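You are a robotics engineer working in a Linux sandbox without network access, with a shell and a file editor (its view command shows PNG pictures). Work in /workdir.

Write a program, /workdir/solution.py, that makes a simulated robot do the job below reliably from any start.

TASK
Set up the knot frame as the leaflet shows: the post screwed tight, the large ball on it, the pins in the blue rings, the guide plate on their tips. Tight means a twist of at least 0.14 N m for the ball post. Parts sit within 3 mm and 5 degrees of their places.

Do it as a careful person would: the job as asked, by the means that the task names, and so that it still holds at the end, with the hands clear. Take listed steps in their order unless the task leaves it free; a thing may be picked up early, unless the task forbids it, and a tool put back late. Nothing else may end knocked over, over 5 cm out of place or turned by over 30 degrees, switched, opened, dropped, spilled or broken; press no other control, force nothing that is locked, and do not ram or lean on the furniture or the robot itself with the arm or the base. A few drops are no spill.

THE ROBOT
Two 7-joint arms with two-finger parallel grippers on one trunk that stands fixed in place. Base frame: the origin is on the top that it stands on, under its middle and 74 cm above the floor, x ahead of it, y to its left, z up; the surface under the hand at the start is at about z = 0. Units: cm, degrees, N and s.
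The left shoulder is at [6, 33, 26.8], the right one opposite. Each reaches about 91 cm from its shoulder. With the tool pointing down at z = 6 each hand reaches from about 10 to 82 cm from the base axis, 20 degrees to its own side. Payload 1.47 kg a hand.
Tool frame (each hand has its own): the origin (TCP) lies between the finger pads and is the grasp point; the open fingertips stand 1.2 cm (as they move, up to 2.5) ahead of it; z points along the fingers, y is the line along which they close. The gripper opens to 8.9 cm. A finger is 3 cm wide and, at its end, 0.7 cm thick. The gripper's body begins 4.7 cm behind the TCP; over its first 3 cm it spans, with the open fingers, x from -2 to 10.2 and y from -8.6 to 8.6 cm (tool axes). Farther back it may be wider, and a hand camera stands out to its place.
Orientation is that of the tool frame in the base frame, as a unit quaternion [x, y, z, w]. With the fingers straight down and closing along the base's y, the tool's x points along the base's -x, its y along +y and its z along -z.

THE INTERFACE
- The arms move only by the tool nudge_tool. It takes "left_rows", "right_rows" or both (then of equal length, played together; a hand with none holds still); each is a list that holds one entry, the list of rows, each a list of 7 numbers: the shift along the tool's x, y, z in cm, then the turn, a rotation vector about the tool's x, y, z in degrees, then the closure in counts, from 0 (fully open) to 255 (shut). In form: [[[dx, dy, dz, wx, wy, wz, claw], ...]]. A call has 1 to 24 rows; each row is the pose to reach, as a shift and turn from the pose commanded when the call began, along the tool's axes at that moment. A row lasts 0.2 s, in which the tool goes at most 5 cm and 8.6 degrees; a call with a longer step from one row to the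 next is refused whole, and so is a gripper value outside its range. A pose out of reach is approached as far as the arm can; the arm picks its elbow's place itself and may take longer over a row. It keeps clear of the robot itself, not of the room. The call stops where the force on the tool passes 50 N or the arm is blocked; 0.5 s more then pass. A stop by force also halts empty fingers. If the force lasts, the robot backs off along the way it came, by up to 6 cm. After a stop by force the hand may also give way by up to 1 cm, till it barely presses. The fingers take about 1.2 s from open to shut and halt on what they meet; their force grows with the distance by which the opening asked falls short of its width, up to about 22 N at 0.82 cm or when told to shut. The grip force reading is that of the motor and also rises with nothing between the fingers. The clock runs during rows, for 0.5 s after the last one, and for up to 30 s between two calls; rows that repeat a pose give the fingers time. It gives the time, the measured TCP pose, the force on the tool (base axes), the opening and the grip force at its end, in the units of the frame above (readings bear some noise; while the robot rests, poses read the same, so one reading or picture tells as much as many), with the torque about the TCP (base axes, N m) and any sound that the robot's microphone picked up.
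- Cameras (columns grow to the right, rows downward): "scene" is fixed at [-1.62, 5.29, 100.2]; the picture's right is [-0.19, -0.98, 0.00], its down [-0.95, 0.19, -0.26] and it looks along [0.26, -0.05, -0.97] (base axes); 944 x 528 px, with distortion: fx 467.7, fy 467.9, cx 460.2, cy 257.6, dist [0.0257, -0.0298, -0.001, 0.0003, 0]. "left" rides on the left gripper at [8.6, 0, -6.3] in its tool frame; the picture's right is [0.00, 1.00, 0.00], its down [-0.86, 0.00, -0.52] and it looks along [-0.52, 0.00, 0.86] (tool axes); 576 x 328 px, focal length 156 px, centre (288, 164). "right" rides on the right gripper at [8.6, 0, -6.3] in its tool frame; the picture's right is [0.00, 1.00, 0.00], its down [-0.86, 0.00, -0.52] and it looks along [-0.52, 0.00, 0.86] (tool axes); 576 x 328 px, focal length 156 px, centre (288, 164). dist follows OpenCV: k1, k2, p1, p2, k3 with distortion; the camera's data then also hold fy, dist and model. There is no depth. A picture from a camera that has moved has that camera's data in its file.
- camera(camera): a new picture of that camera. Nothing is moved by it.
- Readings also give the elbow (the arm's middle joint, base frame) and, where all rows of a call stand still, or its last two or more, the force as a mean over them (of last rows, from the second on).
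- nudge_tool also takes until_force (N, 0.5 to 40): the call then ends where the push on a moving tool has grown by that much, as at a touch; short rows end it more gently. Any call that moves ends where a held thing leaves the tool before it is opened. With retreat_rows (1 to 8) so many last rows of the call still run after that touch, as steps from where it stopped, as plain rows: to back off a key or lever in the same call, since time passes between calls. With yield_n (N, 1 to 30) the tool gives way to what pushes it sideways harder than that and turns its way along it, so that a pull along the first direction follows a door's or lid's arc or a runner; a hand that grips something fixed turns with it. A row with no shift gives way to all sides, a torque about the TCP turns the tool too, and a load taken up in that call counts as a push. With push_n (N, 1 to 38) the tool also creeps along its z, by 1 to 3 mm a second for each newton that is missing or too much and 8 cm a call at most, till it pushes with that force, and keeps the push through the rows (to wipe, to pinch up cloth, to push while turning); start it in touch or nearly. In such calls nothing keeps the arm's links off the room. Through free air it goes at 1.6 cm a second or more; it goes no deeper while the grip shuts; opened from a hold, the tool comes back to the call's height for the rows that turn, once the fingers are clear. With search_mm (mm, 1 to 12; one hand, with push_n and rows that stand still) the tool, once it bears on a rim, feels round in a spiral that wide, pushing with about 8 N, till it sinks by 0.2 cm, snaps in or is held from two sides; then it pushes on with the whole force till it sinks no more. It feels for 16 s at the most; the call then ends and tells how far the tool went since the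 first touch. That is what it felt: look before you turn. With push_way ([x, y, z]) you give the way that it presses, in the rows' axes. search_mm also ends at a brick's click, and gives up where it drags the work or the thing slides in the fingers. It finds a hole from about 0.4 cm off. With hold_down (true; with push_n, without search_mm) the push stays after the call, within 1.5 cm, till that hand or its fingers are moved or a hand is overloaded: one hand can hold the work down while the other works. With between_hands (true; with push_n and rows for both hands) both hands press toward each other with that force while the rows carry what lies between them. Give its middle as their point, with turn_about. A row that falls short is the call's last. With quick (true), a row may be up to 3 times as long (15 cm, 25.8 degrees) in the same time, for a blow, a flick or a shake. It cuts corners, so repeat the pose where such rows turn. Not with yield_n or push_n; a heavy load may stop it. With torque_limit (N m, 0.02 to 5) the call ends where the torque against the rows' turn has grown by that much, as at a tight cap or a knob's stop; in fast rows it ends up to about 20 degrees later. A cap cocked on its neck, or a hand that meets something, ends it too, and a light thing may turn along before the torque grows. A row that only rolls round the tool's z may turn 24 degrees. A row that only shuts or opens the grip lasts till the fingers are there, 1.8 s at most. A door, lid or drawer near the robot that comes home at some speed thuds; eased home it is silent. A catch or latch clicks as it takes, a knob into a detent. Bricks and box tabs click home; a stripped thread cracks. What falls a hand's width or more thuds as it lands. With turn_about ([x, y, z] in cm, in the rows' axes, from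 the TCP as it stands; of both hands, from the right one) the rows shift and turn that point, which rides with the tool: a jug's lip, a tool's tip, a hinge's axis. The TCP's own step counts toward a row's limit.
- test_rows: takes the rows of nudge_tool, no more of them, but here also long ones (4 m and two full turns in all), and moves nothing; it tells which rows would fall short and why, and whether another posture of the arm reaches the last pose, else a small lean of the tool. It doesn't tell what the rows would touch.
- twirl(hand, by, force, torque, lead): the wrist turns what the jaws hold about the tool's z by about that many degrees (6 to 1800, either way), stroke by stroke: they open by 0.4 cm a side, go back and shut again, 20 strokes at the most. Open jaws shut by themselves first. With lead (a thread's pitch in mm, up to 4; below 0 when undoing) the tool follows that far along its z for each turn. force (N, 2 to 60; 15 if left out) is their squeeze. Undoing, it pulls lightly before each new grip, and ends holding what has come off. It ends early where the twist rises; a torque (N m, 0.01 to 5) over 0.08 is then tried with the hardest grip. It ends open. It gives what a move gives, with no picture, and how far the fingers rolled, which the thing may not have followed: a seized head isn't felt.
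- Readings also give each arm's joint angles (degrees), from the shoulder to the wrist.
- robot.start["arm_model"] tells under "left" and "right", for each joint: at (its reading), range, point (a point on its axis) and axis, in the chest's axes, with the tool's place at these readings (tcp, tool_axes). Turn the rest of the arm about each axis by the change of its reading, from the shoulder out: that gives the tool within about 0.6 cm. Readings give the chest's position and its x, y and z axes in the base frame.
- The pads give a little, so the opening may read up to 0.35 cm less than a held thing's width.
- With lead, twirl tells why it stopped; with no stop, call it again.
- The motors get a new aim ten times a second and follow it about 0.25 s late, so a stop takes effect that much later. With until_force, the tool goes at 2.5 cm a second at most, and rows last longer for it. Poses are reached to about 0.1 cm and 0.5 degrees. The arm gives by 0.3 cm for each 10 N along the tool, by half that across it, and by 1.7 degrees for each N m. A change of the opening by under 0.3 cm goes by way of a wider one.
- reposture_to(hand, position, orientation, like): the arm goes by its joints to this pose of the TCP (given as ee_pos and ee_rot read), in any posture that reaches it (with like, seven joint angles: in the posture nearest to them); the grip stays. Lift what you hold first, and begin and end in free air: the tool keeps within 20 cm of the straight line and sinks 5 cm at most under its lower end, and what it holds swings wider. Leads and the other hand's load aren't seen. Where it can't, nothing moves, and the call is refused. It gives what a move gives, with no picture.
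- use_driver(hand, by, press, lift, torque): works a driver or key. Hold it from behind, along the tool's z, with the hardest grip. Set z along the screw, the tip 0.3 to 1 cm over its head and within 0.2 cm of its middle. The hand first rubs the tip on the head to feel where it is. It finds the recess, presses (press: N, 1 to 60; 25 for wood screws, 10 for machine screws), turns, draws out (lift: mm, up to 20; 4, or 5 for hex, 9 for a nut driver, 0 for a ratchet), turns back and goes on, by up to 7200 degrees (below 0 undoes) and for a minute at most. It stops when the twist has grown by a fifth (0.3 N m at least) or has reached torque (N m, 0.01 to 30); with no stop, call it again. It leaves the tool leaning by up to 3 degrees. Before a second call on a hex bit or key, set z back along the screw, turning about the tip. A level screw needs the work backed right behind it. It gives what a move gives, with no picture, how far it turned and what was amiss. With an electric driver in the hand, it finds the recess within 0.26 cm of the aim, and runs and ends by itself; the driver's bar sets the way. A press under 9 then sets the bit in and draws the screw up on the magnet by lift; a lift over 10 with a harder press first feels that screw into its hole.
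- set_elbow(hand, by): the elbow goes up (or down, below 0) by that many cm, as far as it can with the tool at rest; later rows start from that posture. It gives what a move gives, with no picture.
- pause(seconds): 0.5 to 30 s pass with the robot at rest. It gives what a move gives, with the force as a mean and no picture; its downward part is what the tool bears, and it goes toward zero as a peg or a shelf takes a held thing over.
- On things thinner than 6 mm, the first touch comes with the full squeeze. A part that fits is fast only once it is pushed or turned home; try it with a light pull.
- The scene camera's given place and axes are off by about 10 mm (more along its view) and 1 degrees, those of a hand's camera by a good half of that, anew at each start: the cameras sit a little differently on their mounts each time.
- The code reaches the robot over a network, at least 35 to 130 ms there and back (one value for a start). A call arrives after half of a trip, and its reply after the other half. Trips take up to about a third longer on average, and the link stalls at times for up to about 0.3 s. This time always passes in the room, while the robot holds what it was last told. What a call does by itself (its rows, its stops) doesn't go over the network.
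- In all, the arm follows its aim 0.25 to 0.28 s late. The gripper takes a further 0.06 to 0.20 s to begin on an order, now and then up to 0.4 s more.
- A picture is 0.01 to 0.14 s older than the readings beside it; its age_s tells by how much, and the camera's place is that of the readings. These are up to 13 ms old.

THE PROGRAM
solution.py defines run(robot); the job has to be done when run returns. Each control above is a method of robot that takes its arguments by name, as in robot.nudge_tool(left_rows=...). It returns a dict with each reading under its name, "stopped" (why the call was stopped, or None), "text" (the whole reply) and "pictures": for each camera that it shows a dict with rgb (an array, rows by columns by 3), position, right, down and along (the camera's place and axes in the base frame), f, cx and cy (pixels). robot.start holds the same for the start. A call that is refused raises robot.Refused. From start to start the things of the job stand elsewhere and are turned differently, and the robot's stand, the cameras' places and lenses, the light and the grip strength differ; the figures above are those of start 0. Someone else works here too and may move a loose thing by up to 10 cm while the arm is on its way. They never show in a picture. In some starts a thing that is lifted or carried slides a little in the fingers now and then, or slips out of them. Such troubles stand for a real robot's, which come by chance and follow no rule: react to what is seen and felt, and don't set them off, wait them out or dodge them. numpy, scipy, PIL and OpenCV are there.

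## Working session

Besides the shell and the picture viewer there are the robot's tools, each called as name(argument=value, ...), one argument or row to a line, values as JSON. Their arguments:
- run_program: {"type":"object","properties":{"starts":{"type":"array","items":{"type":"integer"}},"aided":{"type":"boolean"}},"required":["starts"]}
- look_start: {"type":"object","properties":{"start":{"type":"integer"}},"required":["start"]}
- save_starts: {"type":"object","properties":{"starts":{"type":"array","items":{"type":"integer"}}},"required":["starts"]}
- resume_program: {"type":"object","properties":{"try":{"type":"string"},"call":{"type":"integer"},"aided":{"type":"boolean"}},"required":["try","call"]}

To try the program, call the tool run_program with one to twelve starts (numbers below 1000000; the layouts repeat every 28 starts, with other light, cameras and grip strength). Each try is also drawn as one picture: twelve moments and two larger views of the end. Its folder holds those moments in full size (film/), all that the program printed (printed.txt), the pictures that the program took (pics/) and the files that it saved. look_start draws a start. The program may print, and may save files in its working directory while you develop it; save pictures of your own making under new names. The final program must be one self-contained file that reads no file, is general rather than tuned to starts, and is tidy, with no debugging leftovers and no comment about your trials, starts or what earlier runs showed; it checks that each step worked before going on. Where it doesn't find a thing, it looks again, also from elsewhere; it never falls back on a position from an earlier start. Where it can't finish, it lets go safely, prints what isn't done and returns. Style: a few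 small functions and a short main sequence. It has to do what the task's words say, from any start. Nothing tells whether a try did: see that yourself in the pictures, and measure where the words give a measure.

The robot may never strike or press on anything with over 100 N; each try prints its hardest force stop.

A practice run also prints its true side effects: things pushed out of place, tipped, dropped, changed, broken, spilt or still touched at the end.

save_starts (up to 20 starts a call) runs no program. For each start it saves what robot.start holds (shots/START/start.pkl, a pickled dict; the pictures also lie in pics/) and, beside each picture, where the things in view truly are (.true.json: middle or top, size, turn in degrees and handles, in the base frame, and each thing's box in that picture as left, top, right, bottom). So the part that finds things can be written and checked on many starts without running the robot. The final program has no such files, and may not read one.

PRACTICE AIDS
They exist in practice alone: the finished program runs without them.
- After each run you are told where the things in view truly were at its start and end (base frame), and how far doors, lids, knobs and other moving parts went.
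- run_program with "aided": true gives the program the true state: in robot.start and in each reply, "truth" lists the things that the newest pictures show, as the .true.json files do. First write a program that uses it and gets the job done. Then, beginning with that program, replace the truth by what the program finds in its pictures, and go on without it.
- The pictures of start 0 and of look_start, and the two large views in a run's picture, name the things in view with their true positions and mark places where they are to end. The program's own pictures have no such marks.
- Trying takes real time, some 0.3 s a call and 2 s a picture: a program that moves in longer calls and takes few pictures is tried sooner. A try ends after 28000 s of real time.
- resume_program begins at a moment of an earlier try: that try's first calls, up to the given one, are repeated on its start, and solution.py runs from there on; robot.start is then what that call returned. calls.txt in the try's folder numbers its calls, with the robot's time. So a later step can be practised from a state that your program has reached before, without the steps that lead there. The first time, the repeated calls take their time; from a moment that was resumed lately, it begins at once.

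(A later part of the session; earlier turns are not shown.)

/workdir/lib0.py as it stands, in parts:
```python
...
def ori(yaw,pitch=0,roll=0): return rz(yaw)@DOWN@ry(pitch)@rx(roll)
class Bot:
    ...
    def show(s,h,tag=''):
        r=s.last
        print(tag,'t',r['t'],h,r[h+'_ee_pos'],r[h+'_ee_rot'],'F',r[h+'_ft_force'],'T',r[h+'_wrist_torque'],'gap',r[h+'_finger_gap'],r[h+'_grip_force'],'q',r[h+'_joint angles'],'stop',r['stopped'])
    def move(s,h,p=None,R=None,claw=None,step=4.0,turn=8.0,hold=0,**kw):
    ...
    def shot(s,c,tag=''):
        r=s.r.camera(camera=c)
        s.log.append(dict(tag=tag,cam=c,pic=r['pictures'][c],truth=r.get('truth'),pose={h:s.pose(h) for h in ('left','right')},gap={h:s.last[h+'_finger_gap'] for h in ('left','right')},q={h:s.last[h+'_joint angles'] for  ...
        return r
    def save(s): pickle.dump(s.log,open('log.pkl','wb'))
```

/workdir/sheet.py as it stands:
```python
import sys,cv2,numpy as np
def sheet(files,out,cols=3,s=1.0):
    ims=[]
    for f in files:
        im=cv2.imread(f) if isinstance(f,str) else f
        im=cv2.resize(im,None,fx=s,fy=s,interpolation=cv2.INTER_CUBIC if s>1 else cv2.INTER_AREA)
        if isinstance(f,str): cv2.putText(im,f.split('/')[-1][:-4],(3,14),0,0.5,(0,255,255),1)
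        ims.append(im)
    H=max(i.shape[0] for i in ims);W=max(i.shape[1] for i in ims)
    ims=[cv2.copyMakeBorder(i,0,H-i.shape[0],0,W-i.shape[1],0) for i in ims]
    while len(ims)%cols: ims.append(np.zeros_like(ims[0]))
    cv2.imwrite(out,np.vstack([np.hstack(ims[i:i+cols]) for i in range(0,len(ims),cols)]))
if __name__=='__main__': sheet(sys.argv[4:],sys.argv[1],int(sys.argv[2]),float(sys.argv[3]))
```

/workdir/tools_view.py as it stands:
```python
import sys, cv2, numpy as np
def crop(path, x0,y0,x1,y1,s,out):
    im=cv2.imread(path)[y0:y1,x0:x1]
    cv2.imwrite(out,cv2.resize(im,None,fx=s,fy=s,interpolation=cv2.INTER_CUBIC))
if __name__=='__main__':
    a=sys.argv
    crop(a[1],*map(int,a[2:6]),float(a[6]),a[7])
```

View /workdir/v/a.png

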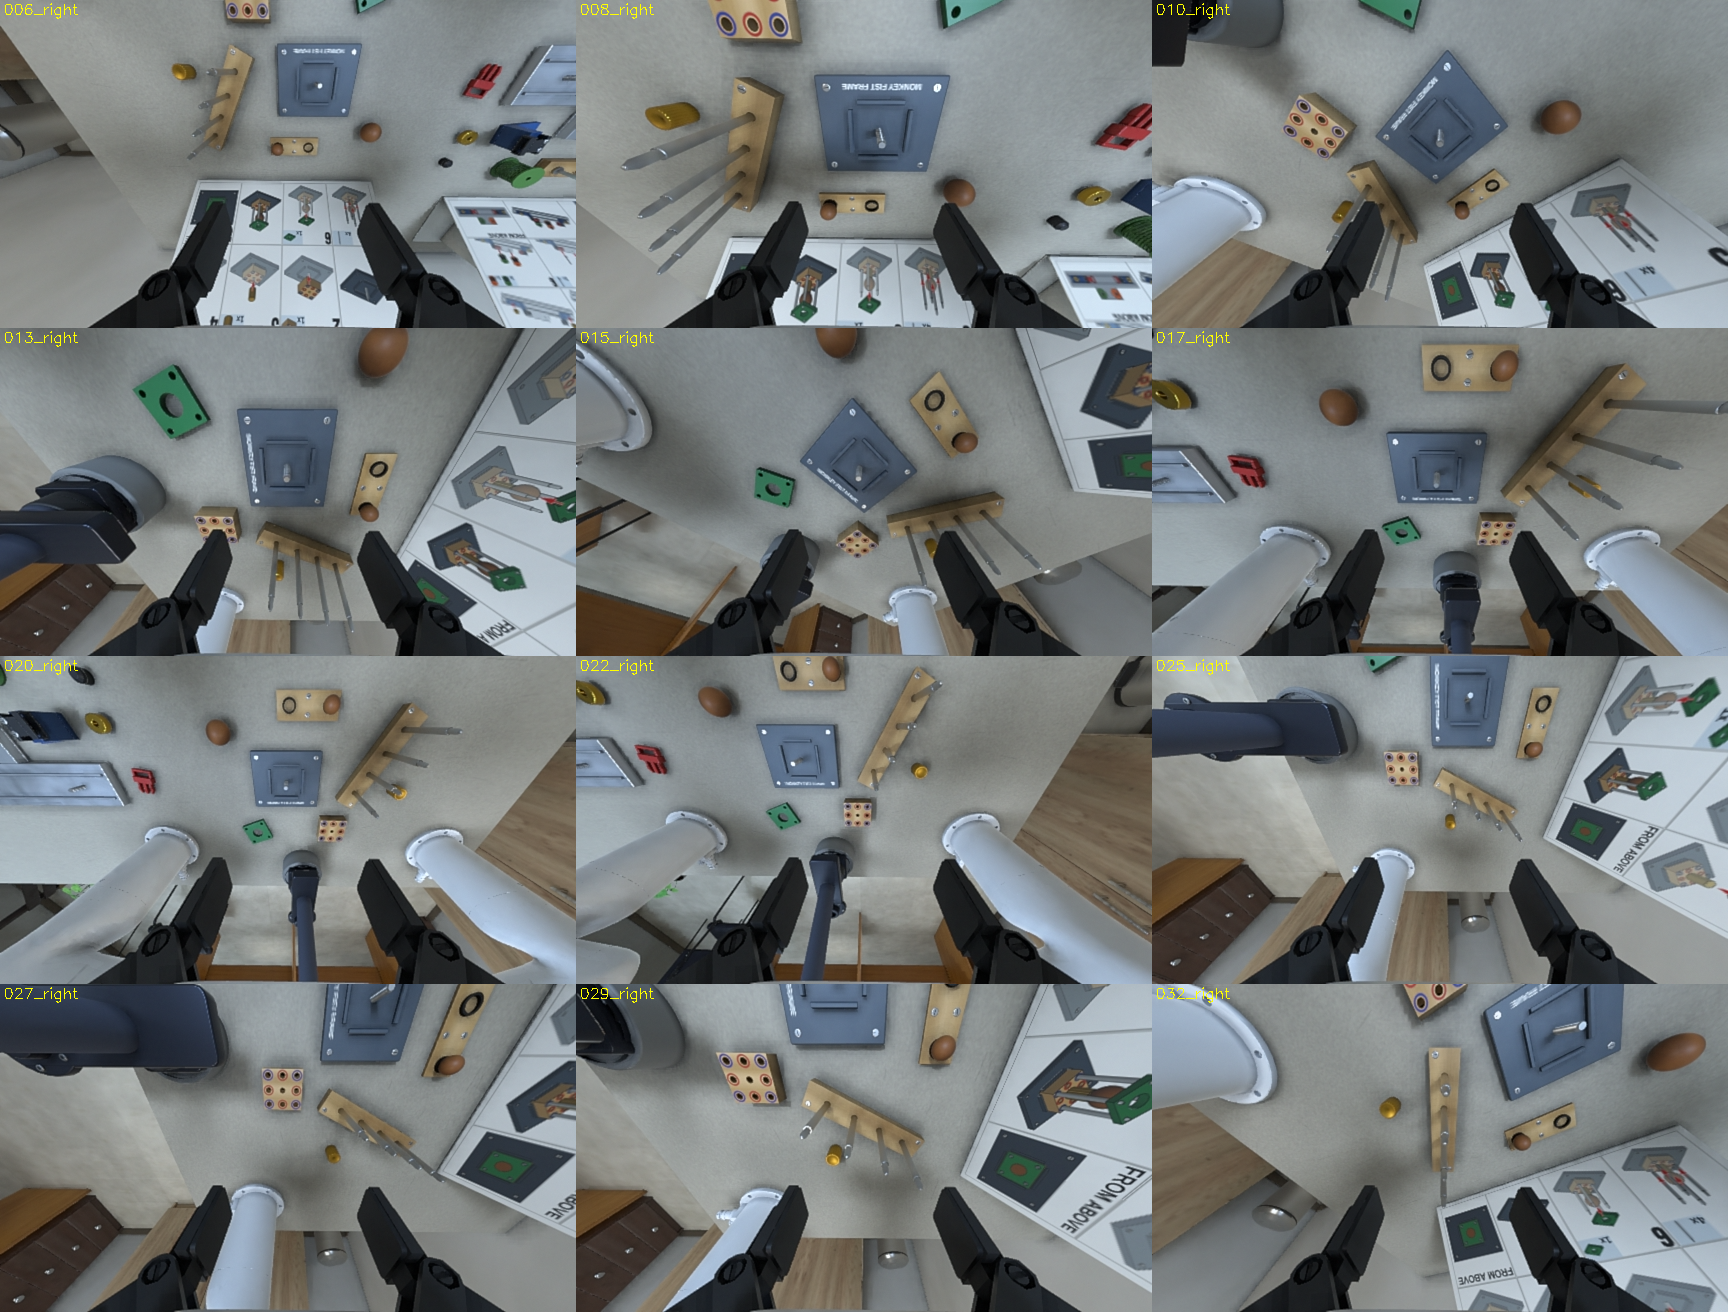

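```bash
cd /workdir; cat > ba.py <<'E'
import pickle,sys,cv2,numpy as np
from scipy.spatial.transform import Rotation as Rot
from scipy.optimize import least_squares
def cam_of(pic,c=np.zeros(7)):
    R=np.array([pic['right'],pic['down'],pic['along']]).T
    u,_,vt=np.linalg.svd(R);R=u@vt
    return np.array(pic['position'])+R@c[:3], R@Rot.from_rotvec(c[3:6],degrees=True).as_matrix(), pic['f']*(1+c[6]/100), np.array([pic['cx'],pic['cy']])
def proj(cam,P):
    q=(np.asarray(P)-cam[0])@cam[1]; return q[...,:2]/np.maximum(q[...,2:],1e-3)*cam[2]+cam[3]
def ray(cam,uv):
    uv=np.asarray(uv,float); d=np.concatenate([(uv-cam[3])/cam[2],np.ones(uv.shape[:-1]+(1,))],-1)@cam[1].T; return d/np.linalg.norm(d,axis=-1,keepdims=True)
def ortho(pic,cam,x0,x1,y0,y1,z,res):
    X,Y=np.meshgrid(np.arange(x1,x0,-res),np.arange(y1,y0,-res),indexing='ij')
    uv=proj(cam,np.stack([X,Y,np.full_like(X,z)],-1)).astype(np.float32)
    return cv2.remap(pic['rgb'],uv[...,0],uv[...,1],cv2.INTER_CUBIC),uv
def calibrate(pics,box=(5,42,-22,22),free=7):
    sift=cv2.SIFT_create(contrastThreshold=0.015); F=[]
    for p in pics:
        o,uv=ortho(p,cam_of(p),*box,1,0.1)
        m=((uv[...,0]>3)&(uv[...,0]<572)&(uv[...,1]>3)&(uv[...,1]<195)).astype(np.uint8)
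        k,d=sift.detectAndCompute(cv2.cvtColor(o,cv2.COLOR_RGB2GRAY),m)
        xy=np.array([q.pt for q in k]); P=np.stack([box[1]-xy[:,1]*.1,box[3]-xy[:,0]*.1,np.ones(len(xy))],-1)
        F.append((P,proj(cam_of(p),P),d))
    M=[]
    for i in range(len(F)):
        for j in range(i):
            for a,b in cv2.BFMatcher().knnMatch(F[i][2],F[j][2],k=2):
                if a.distance<.7*b.distance and np.linalg.norm(F[i][0][a.queryIdx]-F[j][0][a.trainIdx])<3: M.append((i,j,*F[i][1][a.queryIdx],*F[j][1][a.trainIdx]))
    M=np.array(M); I,J=M[:,0].astype(int),M[:,1].astype(int)
    def res(c):
        c=np.r_[c,np.zeros(7-len(c))]
        cams=[cam_of(p,c) for p in pics]; A=np.zeros((len(M),3));B=A.copy();a=A.copy();b=A.copy()
        for k,cm in enumerate(cams):
            A[I==k]=cm[0];B[J==k]=cm[0];a[I==k]=ray(cm,M[I==k,2:4]);b[J==k]=ray(cm,M[J==k,4:6])
        n=np.cross(a,b);n/=np.linalg.norm(n,axis=1,keepdims=True)
        return ((A-B)*n).sum(1)
    s=least_squares(res,np.zeros(free),loss='cauchy',f_scale=.1); s=least_squares(res,s.x,loss='cauchy',f_scale=.03)
    print(len(M),s.x.round(3),np.median(abs(s.fun)))
    return np.r_[s.x,np.zeros(7-free)]
if __name__=='__main__':
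    L=pickle.load(open(sys.argv[1],'rb'))
    E=[e for e in L if e['cam']=='right'][1:]
    pics=[e['pic'] for e in E]
    for e in E[:6]:
        p,R=e['pose']['right']; c=cam_of(e['pic']); print(R.T@(c[0]-p),(R.T@c[1]).round(4).ravel(),e['pic']['age_s'],e['pic']['position'])
    calibrate(pics); c=calibrate(pics,free=6); np.save('c0.npy',c)
    calibrate(pics[:6],free=6);calibrate(pics[6:],free=6)
E
python3 ba.py runs/004_start0/log.pkl
```

```text
[ 8.64  0.05 -6.32] [ 8.000e-04 -8.562e-01 -5.167e-01  1.000e+00  1.200e-03 -3.000e-04
  9.000e-04 -5.167e-01  8.562e-01] 0.016 [21.18  0.05 31.14]
[ 8.66  0.05 -6.36] [ 6.000e-04 -8.560e-01 -5.169e-01  1.000e+00  1.000e-03 -4.000e-04
  9.000e-04 -5.169e-01  8.560e-01] 0.036 [17.34  2.97 18.37]
[ 8.70257043  0.04322307 -6.33258239] [ 0.0012 -0.8554 -0.518   1.      0.0022 -0.0014  0.0024 -0.518   0.8554] 0.041 [18.86  9.24 20.35]
[ 8.70123386 -0.02861379 -6.3125439 ] [-3.000e-04 -8.557e-01 -5.175e-01  1.000e+00  3.000e-04 -1.100e-03
  1.100e-03 -5.175e-01  8.557e-01] 0.032 [23.87 11.67 20.3 ]
[ 8.64100576 -0.10514931 -6.31097957] [ 1.000e-04 -8.553e-01 -5.182e-01  1.000e+00 -7.000e-04  1.200e-03
 -1.400e-03 -5.182e-01  8.553e-01] 0.023 [30.04  9.2  22.27]
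[ 8.58015752 -0.05751921 -6.33031504] [-3.000e-04 -8.556e-01 -5.177e-01  1.000e+00 -2.000e-04 -2.000e-04
  0.000e+00 -5.177e-01  8.556e-01] 0.038 [32.62  3.09 22.24]
969 [-0.399 -2.19   3.669 -0.066 -0.425 -0.338  0.102] 0.04317243070594777
969 [-0.393 -1.817  3.066 -0.073 -0.435 -0.34 ] 0.04316949572895348
236 [-0.353 -3.053  5.091 -0.155 -0.577 -0.146] 0.03899487249650191
266 [-0.403  1.905 -3.053 -0.03  -0.373 -0.313] 0.035061562938614066
```

```bash
cd /workdir; cat > t1.py <<'E'
from ba import *
from sheet import sheet
L=pickle.load(open('runs/004_start0/log.pkl','rb'))
E=[e for e in L if e['cam']=='right'][1:]
pics=[e['pic'] for e in E]
c=np.load('c0.npy'); zt=np.array([0,-.517,.856]); c[:3]-=zt*(c[:3]@zt); print(c)
# height of best agreement for a patch
def best(box,zs,idx):
    out=[]
    for z in zs:
        O=[]
        for i in idx:
            o,uv=ortho(pics[i],cam_of(pics[i],c),*box,z,0.04); g=cv2.cvtColor(o,cv2.COLOR_RGB2GRAY).astype(np.float32); g-=cv2.GaussianBlur(g,(0,0),10);O.append(g/g.std())
        out.append(np.mean(O,0).std())
    return zs[np.argmax(out)].round(2),round(max(out),2)
print('block',best((10.2,14.8,-8.4,-3.8),np.arange(1.5,3.6,.03),[2,5,7,8,9,10]))
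print('text',best((18.8,20.8,-1,7),np.arange(0,2,.03),[0,1,2,3,4,5]))
print('table',best((14,17,0,6),np.arange(-1,1,.03),[1,2,3,4,5]))
print('table',best((24,28,11,14),np.arange(-1,1,.03),[1,2,3,4,5]))
ims=[cv2.cvtColor(ortho(pics[i],cam_of(pics[i],c),16,32,-5,11,1.0,0.03)[0],cv2.COLOR_RGB2BGR) for i in range(6)]
sheet(ims,'v/a.png',3)
E
python3 t1.py
```

```text
[-0.39331856  0.02549186  0.01529227 -0.07325242 -0.43486126 -0.3400355
  0.        ]
block (np.float64(2.73), np.float32(0.96))
text (np.float64(1.59), np.float32(0.89))
table (np.float64(0.14), np.float32(0.86))
table (np.float64(0.29), np.float32(0.87))
```

View /workdir/v/a.png

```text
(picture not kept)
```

```bash
cd /workdir
python3 - <<'E'
import json
for i in (14,23,24,7,25):
    for t in json.load(open(f'/workdir/shots/{i}/pics/000_scene.true.json'))['things']:
        if 'ball' in t['name']: print(i,t)
E
cat > t1.py <<'E'
from ba import *
from sheet import sheet
L=pickle.load(open('runs/004_start0/log.pkl','rb'))
E=[e for e in L if e['cam']=='right'][1:]
pics=[e['pic'] for e in E]
c=np.load('c0.npy'); zt=np.array([0,-.517,.856]); c[:3]-=zt*(c[:3]@zt); c[:3]+=zt*0.23; np.save('c0.npy',c)
def o(i,box,z,r): return cv2.cvtColor(ortho(pics[i],cam_of(pics[i],c),*box,z,r)[0],cv2.COLOR_RGB2BGR)
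ims=[o(i,(8.5,16.5,-10.1,-2.1),2.5,.02) for i in (2,9,10)]+[o(i,(6.8,14.8,6.8,14.8),1,.02) for i in (3,4,5)]
sheet(ims,'v/a.png',3)
E
python3 t1.py; python3 tools_view.py runs/004_start0/pics/008_right.png 20 0 400 300 4 v/b.png
```

```text
14 {'name': 'large core ball', 'centre': [26.3, -6.7, 3.1], 'size': [3.8, 3.8, 3.8], 'yaw': 49.0, 'tilt': 0, 'foot_top_z': [1.2, 5.0], 'box': [502, 357, 532, 388]}
14 {'name': 'ball post', 'centre': [41.5, 25.0, 1.6], 'size': [2.2, 2.2, 3.2], 'yaw': 25.0, 'tilt': 0, 'foot_top_z': [0.0, 3.2], 'box': [457, 164, 472, 188]}
14 {'name': 'small core ball', 'centre': [40.3, -7.9, 2.1], 'size': [2.5, 2.5, 2.5], 'yaw': 90.0, 'tilt': 0, 'foot_top_z': [0.8, 3.3], 'box': [595, 317, 614, 337]}
23 {'name': 'large core ball', 'centre': [18.6, -6.1, 3.1], 'size': [3.8, 3.8, 3.8], 'yaw': 35.0, 'tilt': 0, 'foot_top_z': [1.2, 5.0], 'box': [484, 254, 504, 274]}
23 {'name': 'ball post', 'centre': [17.0, -28.2, 1.6], 'size': [2.2, 2.2, 3.2], 'yaw': 73.0, 'tilt': 0, 'foot_top_z': [0.0, 3.2], 'box': [601, 264, 618, 280]}
23 {'name': 'small core ball', 'centre': [30.3, -7.9, 2.1], 'size': [2.5, 2.5, 2.5], 'yaw': 90.0, 'tilt': 0, 'foot_top_z': [0.8, 3.3], 'box': [494, 205, 506, 218]}
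24 {'name': 'large core ball', 'centre': [25.6, -3.9, 1.9], 'size': [3.8, 3.8, 3.8], 'yaw': 114.0, 'tilt': 66, 'foot_top_z': [-1.3, 5.1], 'box': [374, 352, 401, 380]}
24 {'name': 'ball post', 'centre': [8.6, -0.5, 1.6], 'size': [2.2, 2.2, 3.2], 'yaw': -67.0, 'tilt': 0, 'foot_top_z': [0.0, 3.2], 'box': [468, 432, 485, 462]}
24 {'name': 'small core ball', 'centre': [30.3, -12.9, 2.1], 'size': [2.5, 2.5, 2.5], 'yaw': 90.0, 'tilt': 0, 'foot_top_z': [0.8, 3.3], 'box': [392, 302, 409, 319]}
7 {'name': 'large core ball', 'centre': [33.4, -6.0, 1.9], 'size': [3.8, 3.8, 3.8], 'yaw': -110.0, 'tilt': 0, 'foot_top_z': [0.0, 3.8], 'box': [565, 358, 595, 388]}
7 {'name': 'ball post', 'centre': [17.7, -9.1, 1.6], 'size': [2.2, 2.2, 3.2], 'yaw': -14.0, 'tilt': 0, 'foot_top_z': [0.0, 3.2], 'box': [493, 451, 514, 480]}
7 {'name': 'small core ball', 'centre': [40.3, -2.9, 2.1], 'size': [2.5, 2.5, 2.5], 'yaw': 90.0, 'tilt': 0, 'foot_top_z': [0.8, 3.3], 'box': [591, 319, 609, 338]}
25 {'name': 'large core ball', 'centre': [8.7, -1.4, 1.9], 'size': [3.8, 3.8, 3.8], 'yaw': -76.0, 'tilt': 0, 'foot_top_z': [0.0, 3.8], 'box': [468, 307, 491, 323]}
25 {'name': 'ball post', 'centre': [35.2, -7.3, 1.6], 'size': [2.2, 2.2, 3.2], 'yaw': 88.0, 'tilt': 0, 'foot_top_z': [0.0, 3.2], 'box': [503, 155, 518, 174]}
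25 {'name': 'small core ball', 'centre': [40.3, -2.9, 2.1], 'size': [2.5, 2.5, 2.5], 'yaw': 90.0, 'tilt': 0, 'foot_top_z': [0.8, 3.3], 'box': [477, 129, 492, 144]}
```

View /workdir/v/a.png

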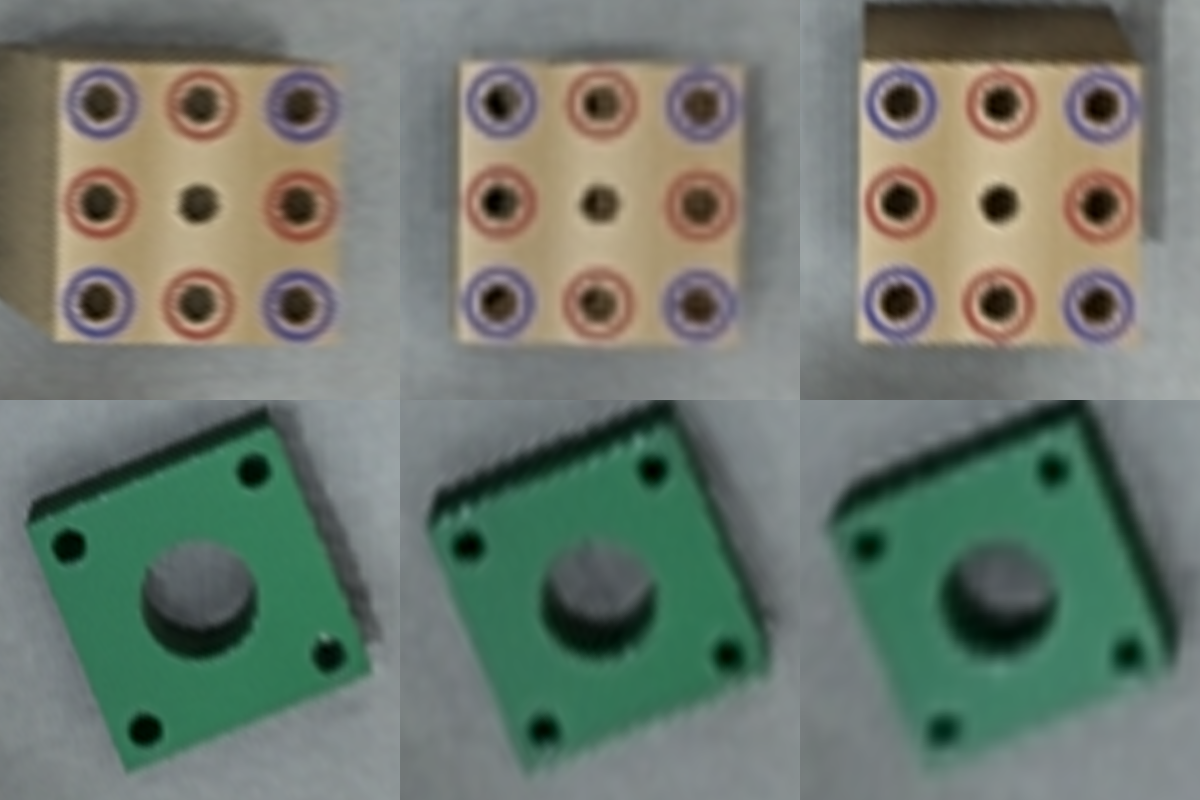

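View /workdir/v/b.png

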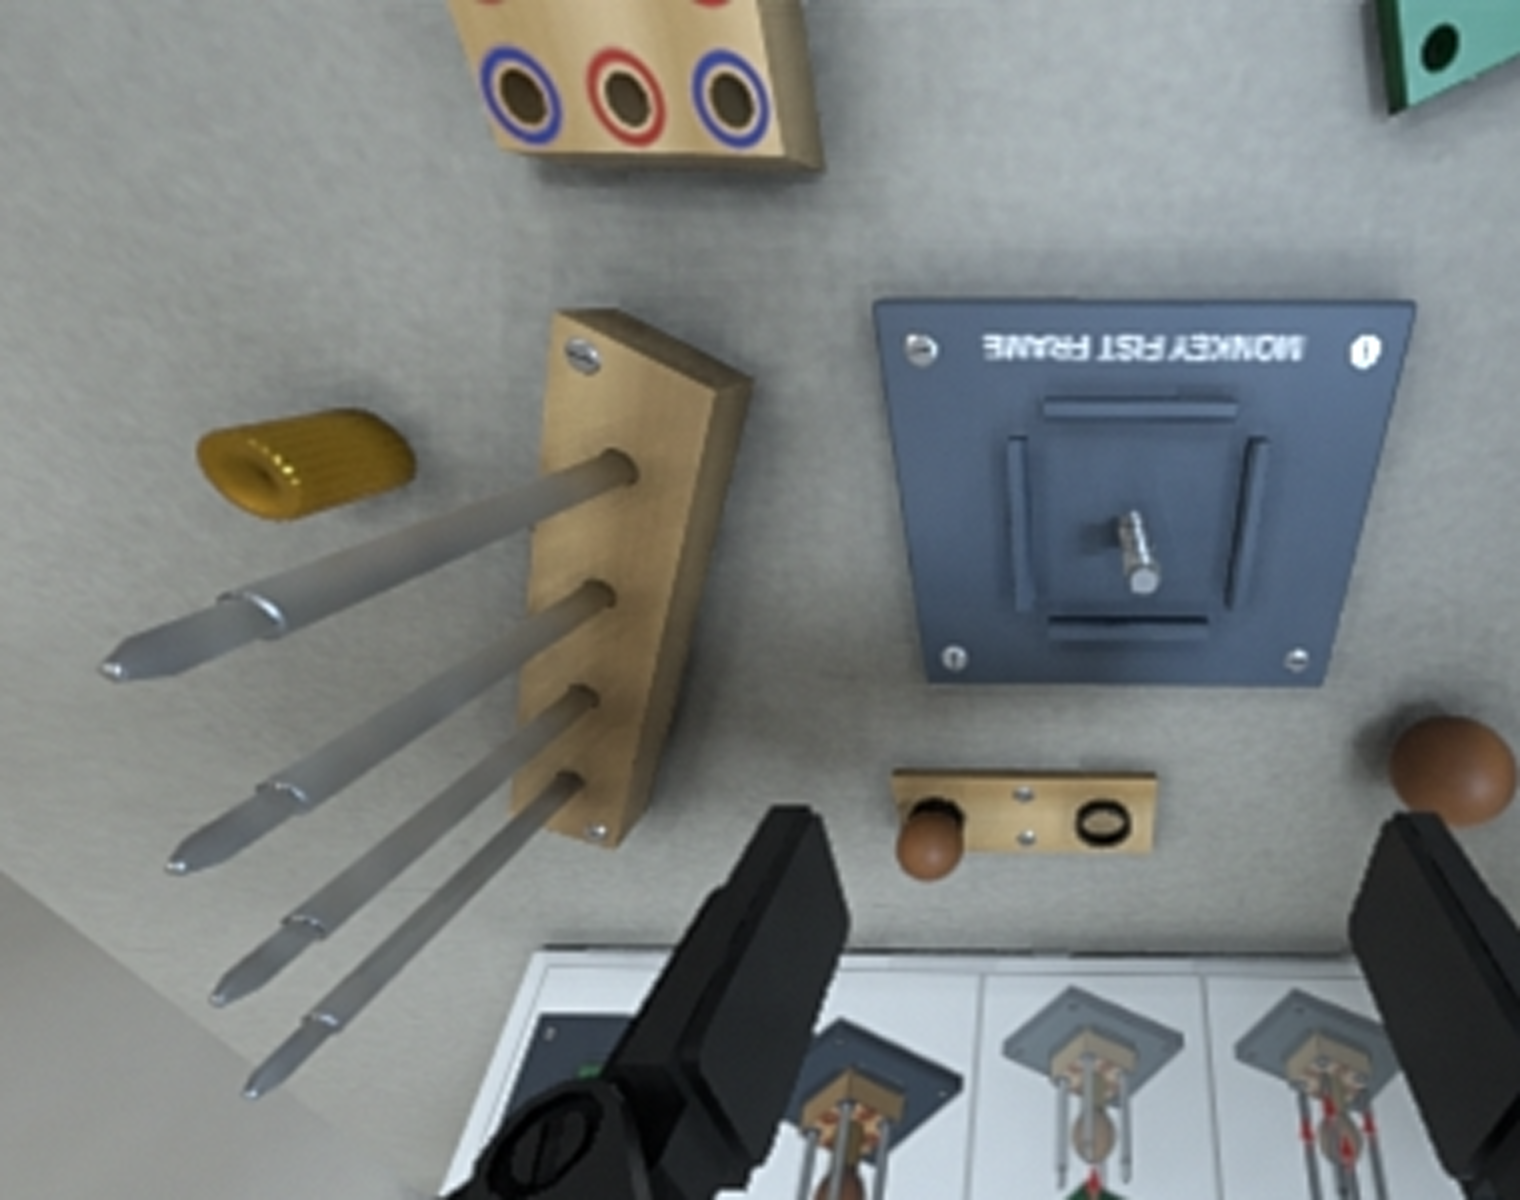

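```bash
cd /workdir; cat > t1.py <<'E'
from ba import *
L=pickle.load(open('runs/004_start0/log.pkl','rb'))
E=[e for e in L if e['cam']=='right'][1:]
pics=[e['pic'] for e in E]
c=np.load('c0.npy')
for i in range(8):
    out=[]
    for sx,sy in [(1,1),(1,-1),(-1,1),(-1,-1)]:
        x,y=23.3+4.5*sx,4.1+5.5*sy
        o=ortho(pics[i],cam_of(pics[i],c),x-.8,x+.8,y-.8,y+.8,1.25,.02)[0].astype(float)
        g=o[...,0]/ (o[...,2]+1); g=np.clip(g-np.median(g)-.05,0,.15); I,J=np.indices(g.shape)
        out.append([x+.8-.02*(I*g).sum()/g.sum(),y+.8-.02*(J*g).sum()/g.sum()])
    out=np.array(out);print(out.round(2).ravel(),out.mean(0).round(3))
E
python3 t1.py
cat lib0.py > solution.py; cat >> solution.py <<'E'
def T(b,name):
    return [t for t in b.truth if t['name']==name]
def run(robot):
    b=Bot(robot); h='right'; B=np.array([23.3,4.08])
    def look(*cams):
        for c in cams:
            r=b.shot(c)
        b.truth=r['truth']
    def pr(*names):
        for n in names:
            for t in T(b,n): print('   truth',n,t['centre'],t['yaw'],t['tilt'],t['foot_top_z'])
    def go(p,R=None,tag='',**kw):
        kw.setdefault('hold',2)
        r=b.move(h,p,R,**kw); b.show(h,tag); 
        if 'until_force' in kw or 'push_n' in kw: print([l for l in r['text'].split('\n') if not l.startswith(('left','right','chest','t:'))])
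        return r
    def grip(c):
        r=b.move(h,claw=c); r=b.move(h,hold=2); b.show(h,'grip %d'%c)
    b.move('left',[35,33,32])
    go([30,-25,30],ori(-90)); go([24,-6,20],ori(-91))
    for c in (50,100,150,200,230,255,0):
        grip(c); look(h)
    # block: close along x
    go([12.5,-6.1,20],ori(-181)); go([12.5,-6.1,2.6],step=2); look(h); grip(255); look(h)
    go([12.5,-6.1,16],step=2); look(h); pr('pin block')
    go([*B,16],ori(-180)); go([*B,8],step=2); look(h,'scene'); pr('pin block')
    go([*B,3.0],until_force=6,step=.3,hold=0); look(h); pr('pin block')
    grip(40); look(h); pr('pin block')
    go([*B,18]); look(h); pr('pin block')
    b.save()
E
```

```text
[27.63  9.55 27.6  -1.39 18.84  9.44 18.83 -1.41] [23.222  4.051]
[27.71  9.48 27.8  -1.4  18.84  9.47 18.84 -1.38] [23.295  4.044]
[27.67  9.52 27.68 -1.38 18.82  9.48 18.83 -1.35] [23.252  4.067]
[27.61  9.46 27.62 -1.34 18.84  9.44 18.82 -1.37] [23.22   4.046]
[27.6   9.49 27.62 -1.34 18.91  9.46 18.8  -1.31] [23.233  4.076]
[27.65  9.45 27.64 -1.38 18.89  9.49 18.89 -1.39] [23.268  4.041]
[27.67  9.44 27.64 -1.37 18.9   9.54 18.9  -1.43] [23.276  4.044]
[27.65  9.44 27.63 -1.34 18.82  9.46 18.88 -1.32] [23.245  4.06 ]
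```

run_program(
  starts=[0],
  aided=true,
)

```text
start 0: the program ran to its end; ended at 50 s after 43 calls; force stops 0; side effects: none; picture: runs/005_start0/film.png
truly, at the start (base frame, cm): pin block middle [12.5, -6.1, 1.3], turned 179.0 degrees; large core ball middle [31.6, 15.1, 1.9], turned 17.0 degrees; frame pin middle [21.5, -9.2, 6.2], turned 90.0 degrees; frame pin middle [25.0, -11.1, 6.2], turned 90.0 degrees; frame pin middle [28.6, -12.9, 6.2], turned 90.0 degrees; frame pin middle [32.1, -14.8, 6.2], turned 90.0 degrees; guide plate middle [10.8, 10.8, 0.5], turned 112.0 degrees; ball post middle [21.6, -17.6, 1.6], turned -79.0 degrees; knot frame leaflet middle [53.9, -1.8, 13.3], turned -90.0 degrees; small core ball middle [35.3, -2.9, 2.1], turned 90.0 degrees; spindle cap middle [38.8, 34.0, 0.9], turned -90.0 degrees; thumb nut middle [32.8, 35.0, 0.8], turned -90.0 degrees; red buckle tongue middle [22.9, 32.2, 0.7], turned -10.0 degrees; short post middle [32.1, 43.7, 3.1], turned 96.0 degrees; green bobbin middle [40.3, 48.5, 2.2], turned 90.0 degrees
truly, at the end (base frame, cm): pin block middle [23.3, 4.0, 2.5], turned -180.0 degrees; large core ball middle [31.6, 15.1, 1.9], turned 17.0 degrees; frame pin middle [21.5, -9.2, 6.2], turned 90.0 degrees; frame pin middle [25.0, -11.1, 6.2], turned 90.0 degrees; frame pin middle [28.6, -12.9, 6.2], turned 90.0 degrees; frame pin middle [32.1, -14.8, 6.2], turned 90.0 degrees; guide plate middle [10.8, 10.8, 0.5], turned 112.0 degrees; ball post middle [21.6, -17.6, 1.6], turned -79.0 degrees; small core ball middle [35.3, -2.9, 2.1], turned 90.0 degrees; thumb nut middle [32.8, 35.0, 0.8], turned -90.0 degrees; spindle cap middle [38.8, 34.0, 0.9], turned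 -90.0 degrees; short post middle [32.1, 43.7, 3.1], turned 96.0 degrees; knot frame leaflet middle [53.9, -1.8, 13.3], turned -90.0 degrees; red buckle tongue middle [22.9, 32.2, 0.7], turned -10.0 degrees; green bobbin middle [40.3, 48.5, 2.2], turned 90.0 degrees; bobbin spindle middle [39.8, 57.4, 4.2], turned 90.0 degrees
88, -5.9, 19.94] [0.714, 0.7, 0.0, -0.003] F [-0.4, 1.4, 0.0] T [-0.01, 0.0, 0.0] gap 0.01 17.8 q [49.6, -27.1, 6.3, 147.4, 3.6, 59.6, -35.4] stop None
grip 0 t 27.0 right [23.88, -5.9, 19.93] [0.714, 0.7, 0.0, -0.003] F [-0.7, -0.3, 0.1] T [-0.02, -0.01, -0.01] gap 8.89 0.0 q [49.6, -27.1, 6.3, 147.4, 3.6, 59.6, -35.4] stop None
 t 30.5 right [12.48, -6.15, 20.07] [1.0, -0.01, -0.001, -0.002] F [-0.2, 0.4, 0.7] T [-0.01, 0.01, 0.03] gap 8.89 0.0 q [41.1, -45.1, 31.0, 153.9, 23.3, 68.3, 56.3] stop None
 t 33.3 right [12.47, -6.19, 2.54] [1.0, -0.01, -0.001, -0.002] F [-0.4, -0.3, 0.6] T [-0.03, -0.01, -0.03] gap 8.89 0.0 q [33.5, -12.3, 49.7, 167.4, 25.5, 22.4, 59.9] stop None
grip 255 t 36.8 right [12.48, -6.18, 2.55] [1.0, -0.01, 0.0, -0.001] F [-0.2, 0.0, -0.3] T [-0.01, 0.0, 0.03] gap 5.6 21.4 q [33.5, -12.3, 49.7, 167.4, 25.4, 22.4, 60.0] stop None
 t 39.4 right [12.43, -6.11, 15.99] [1.0, -0.009, 0.0, 0.0] F [0.1, 0.6, -0.7] T [0.01, 0.0, 0.0] gap 5.6 21.4 q [41.1, -41.8, 34.7, 158.6, 25.9, 60.4, 56.0] stop None
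   truth pin block [12.4, -6.1, 14.7] 179.0 0 [13.4, 16.0]
 t 41.4 right [23.37, 4.14, 15.92] [1.0, 0.001, 0.001, 0.0] F [0.0, -0.1, 1.0] T [-0.03, -0.02, 0.03] gap 5.6 21.4 q [23.4, -8.2, 40.9, 135.8, 6.8, 50.6, 59.6] stop None
 t 43.2 right [23.21, 4.1, 7.93] [1.0, 0.001, 0.001, 0.0] F [0.4, -0.7, 0.2] T [0.03, -0.03, -0.04] gap 5.6 21.4 q [23.0, 4.4, 41.9, 140.8, -5.1, 36.1, 68.9] stop None
   truth pin block [23.2, 4.1, 6.6] -180.0 0 [5.4, 7.9]
 t 44.9 right [23.21, 4.1, 7.49] [1.0, 0.001, 0.001, 0.001] F [-0.4, -1.1, 0.4] T [-0.03, 0.02, -0.02] gap 5.6 21.7 q [23.2, 5.2, 41.6, 140.8, -6.2, 35.5, 69.6] stop stopped in row 4 (right hand): the force on the tool changed by as much as was asked; the commanded pose now lies on the row's line, as far along as the tool got
["stopped in row 4 (right hand): the force on the tool changed by as much as was asked; the commanded pose now lies on the row's line, as far along as the tool got"]
   truth pin block [23.2, 4.1, 6.2] -180.0 0 [4.9, 7.5]
grip 40 t 47.9 right [23.32, 4.08, 7.48] [1.0, 0.001, 0.001, 0.001] F [0.7, 0.4, -0.1] T [0.03, -0.02, -0.01] gap 7.43 0.0 q [23.1, 5.3, 41.6, 140.8, -6.2, 35.5, 69.6] stop None
   truth pin block [23.3, 4.0, 2.5] -180.0 0 [1.2, 3.7]
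 t 49.6 right [23.31, 4.25, 17.97] [1.0, 0.001, 0.001, 0.001] F [-0.2, -0.2, 0.6] T [-0.03, 0.0, -0.03] gap 7.43 0.0 q [23.2, -10.3, 40.7, 133.7, 8.1, 54.4, 58.6] stop None
   truth pin block [23.3, 4.0, 2.5] -180.0 0 [1.2, 3.7]
```

```bash
cd /workdir; head -12 runs/005_start0/printed.txt | cut -c1-170; ls runs/005_start0/pics/*.png | wc -l; python3 sheet.py v/a.png 3 1 $(ls runs/005_start0/pics/*_right.png | tail -14 | sed -n '1,2p;4p;6p;8,14p')  runs/005_start0/film/11*.png 2>/dev/null; python3 sheet.py v/a.png 3 1 $(ls runs/005_start0/pics/*_right.png | tail -14 | sed -n '1,4p;6p;8,14p')
```

```text
 t 6.0 right [29.98, -25.1, 29.94] [0.708, 0.707, 0.0, 0.0] F [0.3, 0.2, -0.4] T [-0.04, -0.01, 0.04] gap 8.87 0.1 q [39.1, -47.5, -14.1, 142.3, -10.4, 84.5, -59.4] stop 
 t 8.2 right [23.87, -5.89, 19.97] [0.714, 0.7, -0.001, -0.002] F [0.8, -0.3, 0.6] T [0.0, 0.01, 0.0] gap 8.87 0.0 q [49.6, -27.1, 6.3, 147.4, 3.6, 59.6, -35.4] stop None
grip 50 t 10.8 right [23.87, -5.89, 19.96] [0.714, 0.7, 0.0, -0.003] F [0.2, 0.0, -0.4] T [0.02, 0.02, 0.0] gap 7.21 0.0 q [49.6, -27.1, 6.3, 147.4, 3.6, 59.6, -35.4] sto
grip 100 t 13.4 right [23.87, -5.9, 19.96] [0.714, 0.7, 0.0, -0.003] F [0.4, -0.2, 0.0] T [0.0, 0.03, -0.01] gap 5.41 0.1 q [49.6, -27.1, 6.3, 147.4, 3.6, 59.6, -35.4] st
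grip 150 t 15.9 right [23.87, -5.9, 19.95] [0.714, 0.7, 0.0, -0.003] F [0.9, 0.5, 0.6] T [-0.02, 0.03, 0.0] gap 3.65 0.0 q [49.6, -27.1, 6.3, 147.4, 3.6, 59.6, -35.4] sto
grip 200 t 18.5 right [23.87, -5.9, 19.95] [0.714, 0.7, 0.0, -0.003] F [0.8, 0.1, -0.3] T [0.0, 0.02, 0.0] gap 1.88 0.3 q [49.6, -27.1, 6.3, 147.4, 3.6, 59.6, -35.4] stop
grip 230 t 21.2 right [23.87, -5.9, 19.94] [0.714, 0.7, 0.0, -0.003] F [0.1, 0.0, -0.2] T [0.0, -0.02, 0.0] gap 0.78 0.0 q [49.6, -27.1, 6.3, 147.4, 3.6, 59.6, -35.4] sto
grip 255 t 23.6 right [23.88, -5.9, 19.94] [0.714, 0.7, 0.0, -0.003] F [-0.4, 1.4, 0.0] T [-0.01, 0.0, 0.0] gap 0.01 17.8 q [49.6, -27.1, 6.3, 147.4, 3.6, 59.6, -35.4] st
grip 0 t 27.0 right [23.88, -5.9, 19.93] [0.714, 0.7, 0.0, -0.003] F [-0.7, -0.3, 0.1] T [-0.02, -0.01, -0.01] gap 8.89 0.0 q [49.6, -27.1, 6.3, 147.4, 3.6, 59.6, -35.4] 
 t 30.5 right [12.48, -6.15, 20.07] [1.0, -0.01, -0.001, -0.002] F [-0.2, 0.4, 0.7] T [-0.01, 0.01, 0.03] gap 8.89 0.0 q [41.1, -45.1, 31.0, 153.9, 23.3, 68.3, 56.3] stop
 t 33.3 right [12.47, -6.19, 2.54] [1.0, -0.01, -0.001, -0.002] F [-0.4, -0.3, 0.6] T [-0.03, -0.01, -0.03] gap 8.89 0.0 q [33.5, -12.3, 49.7, 167.4, 25.5, 22.4, 59.9] st
grip 255 t 36.8 right [12.48, -6.18, 2.55] [1.0, -0.01, 0.0, -0.001] F [-0.2, 0.0, -0.3] T [-0.01, 0.0, 0.03] gap 5.6 21.4 q [33.5, -12.3, 49.7, 167.4, 25.4, 22.4, 60.0] 
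18
```

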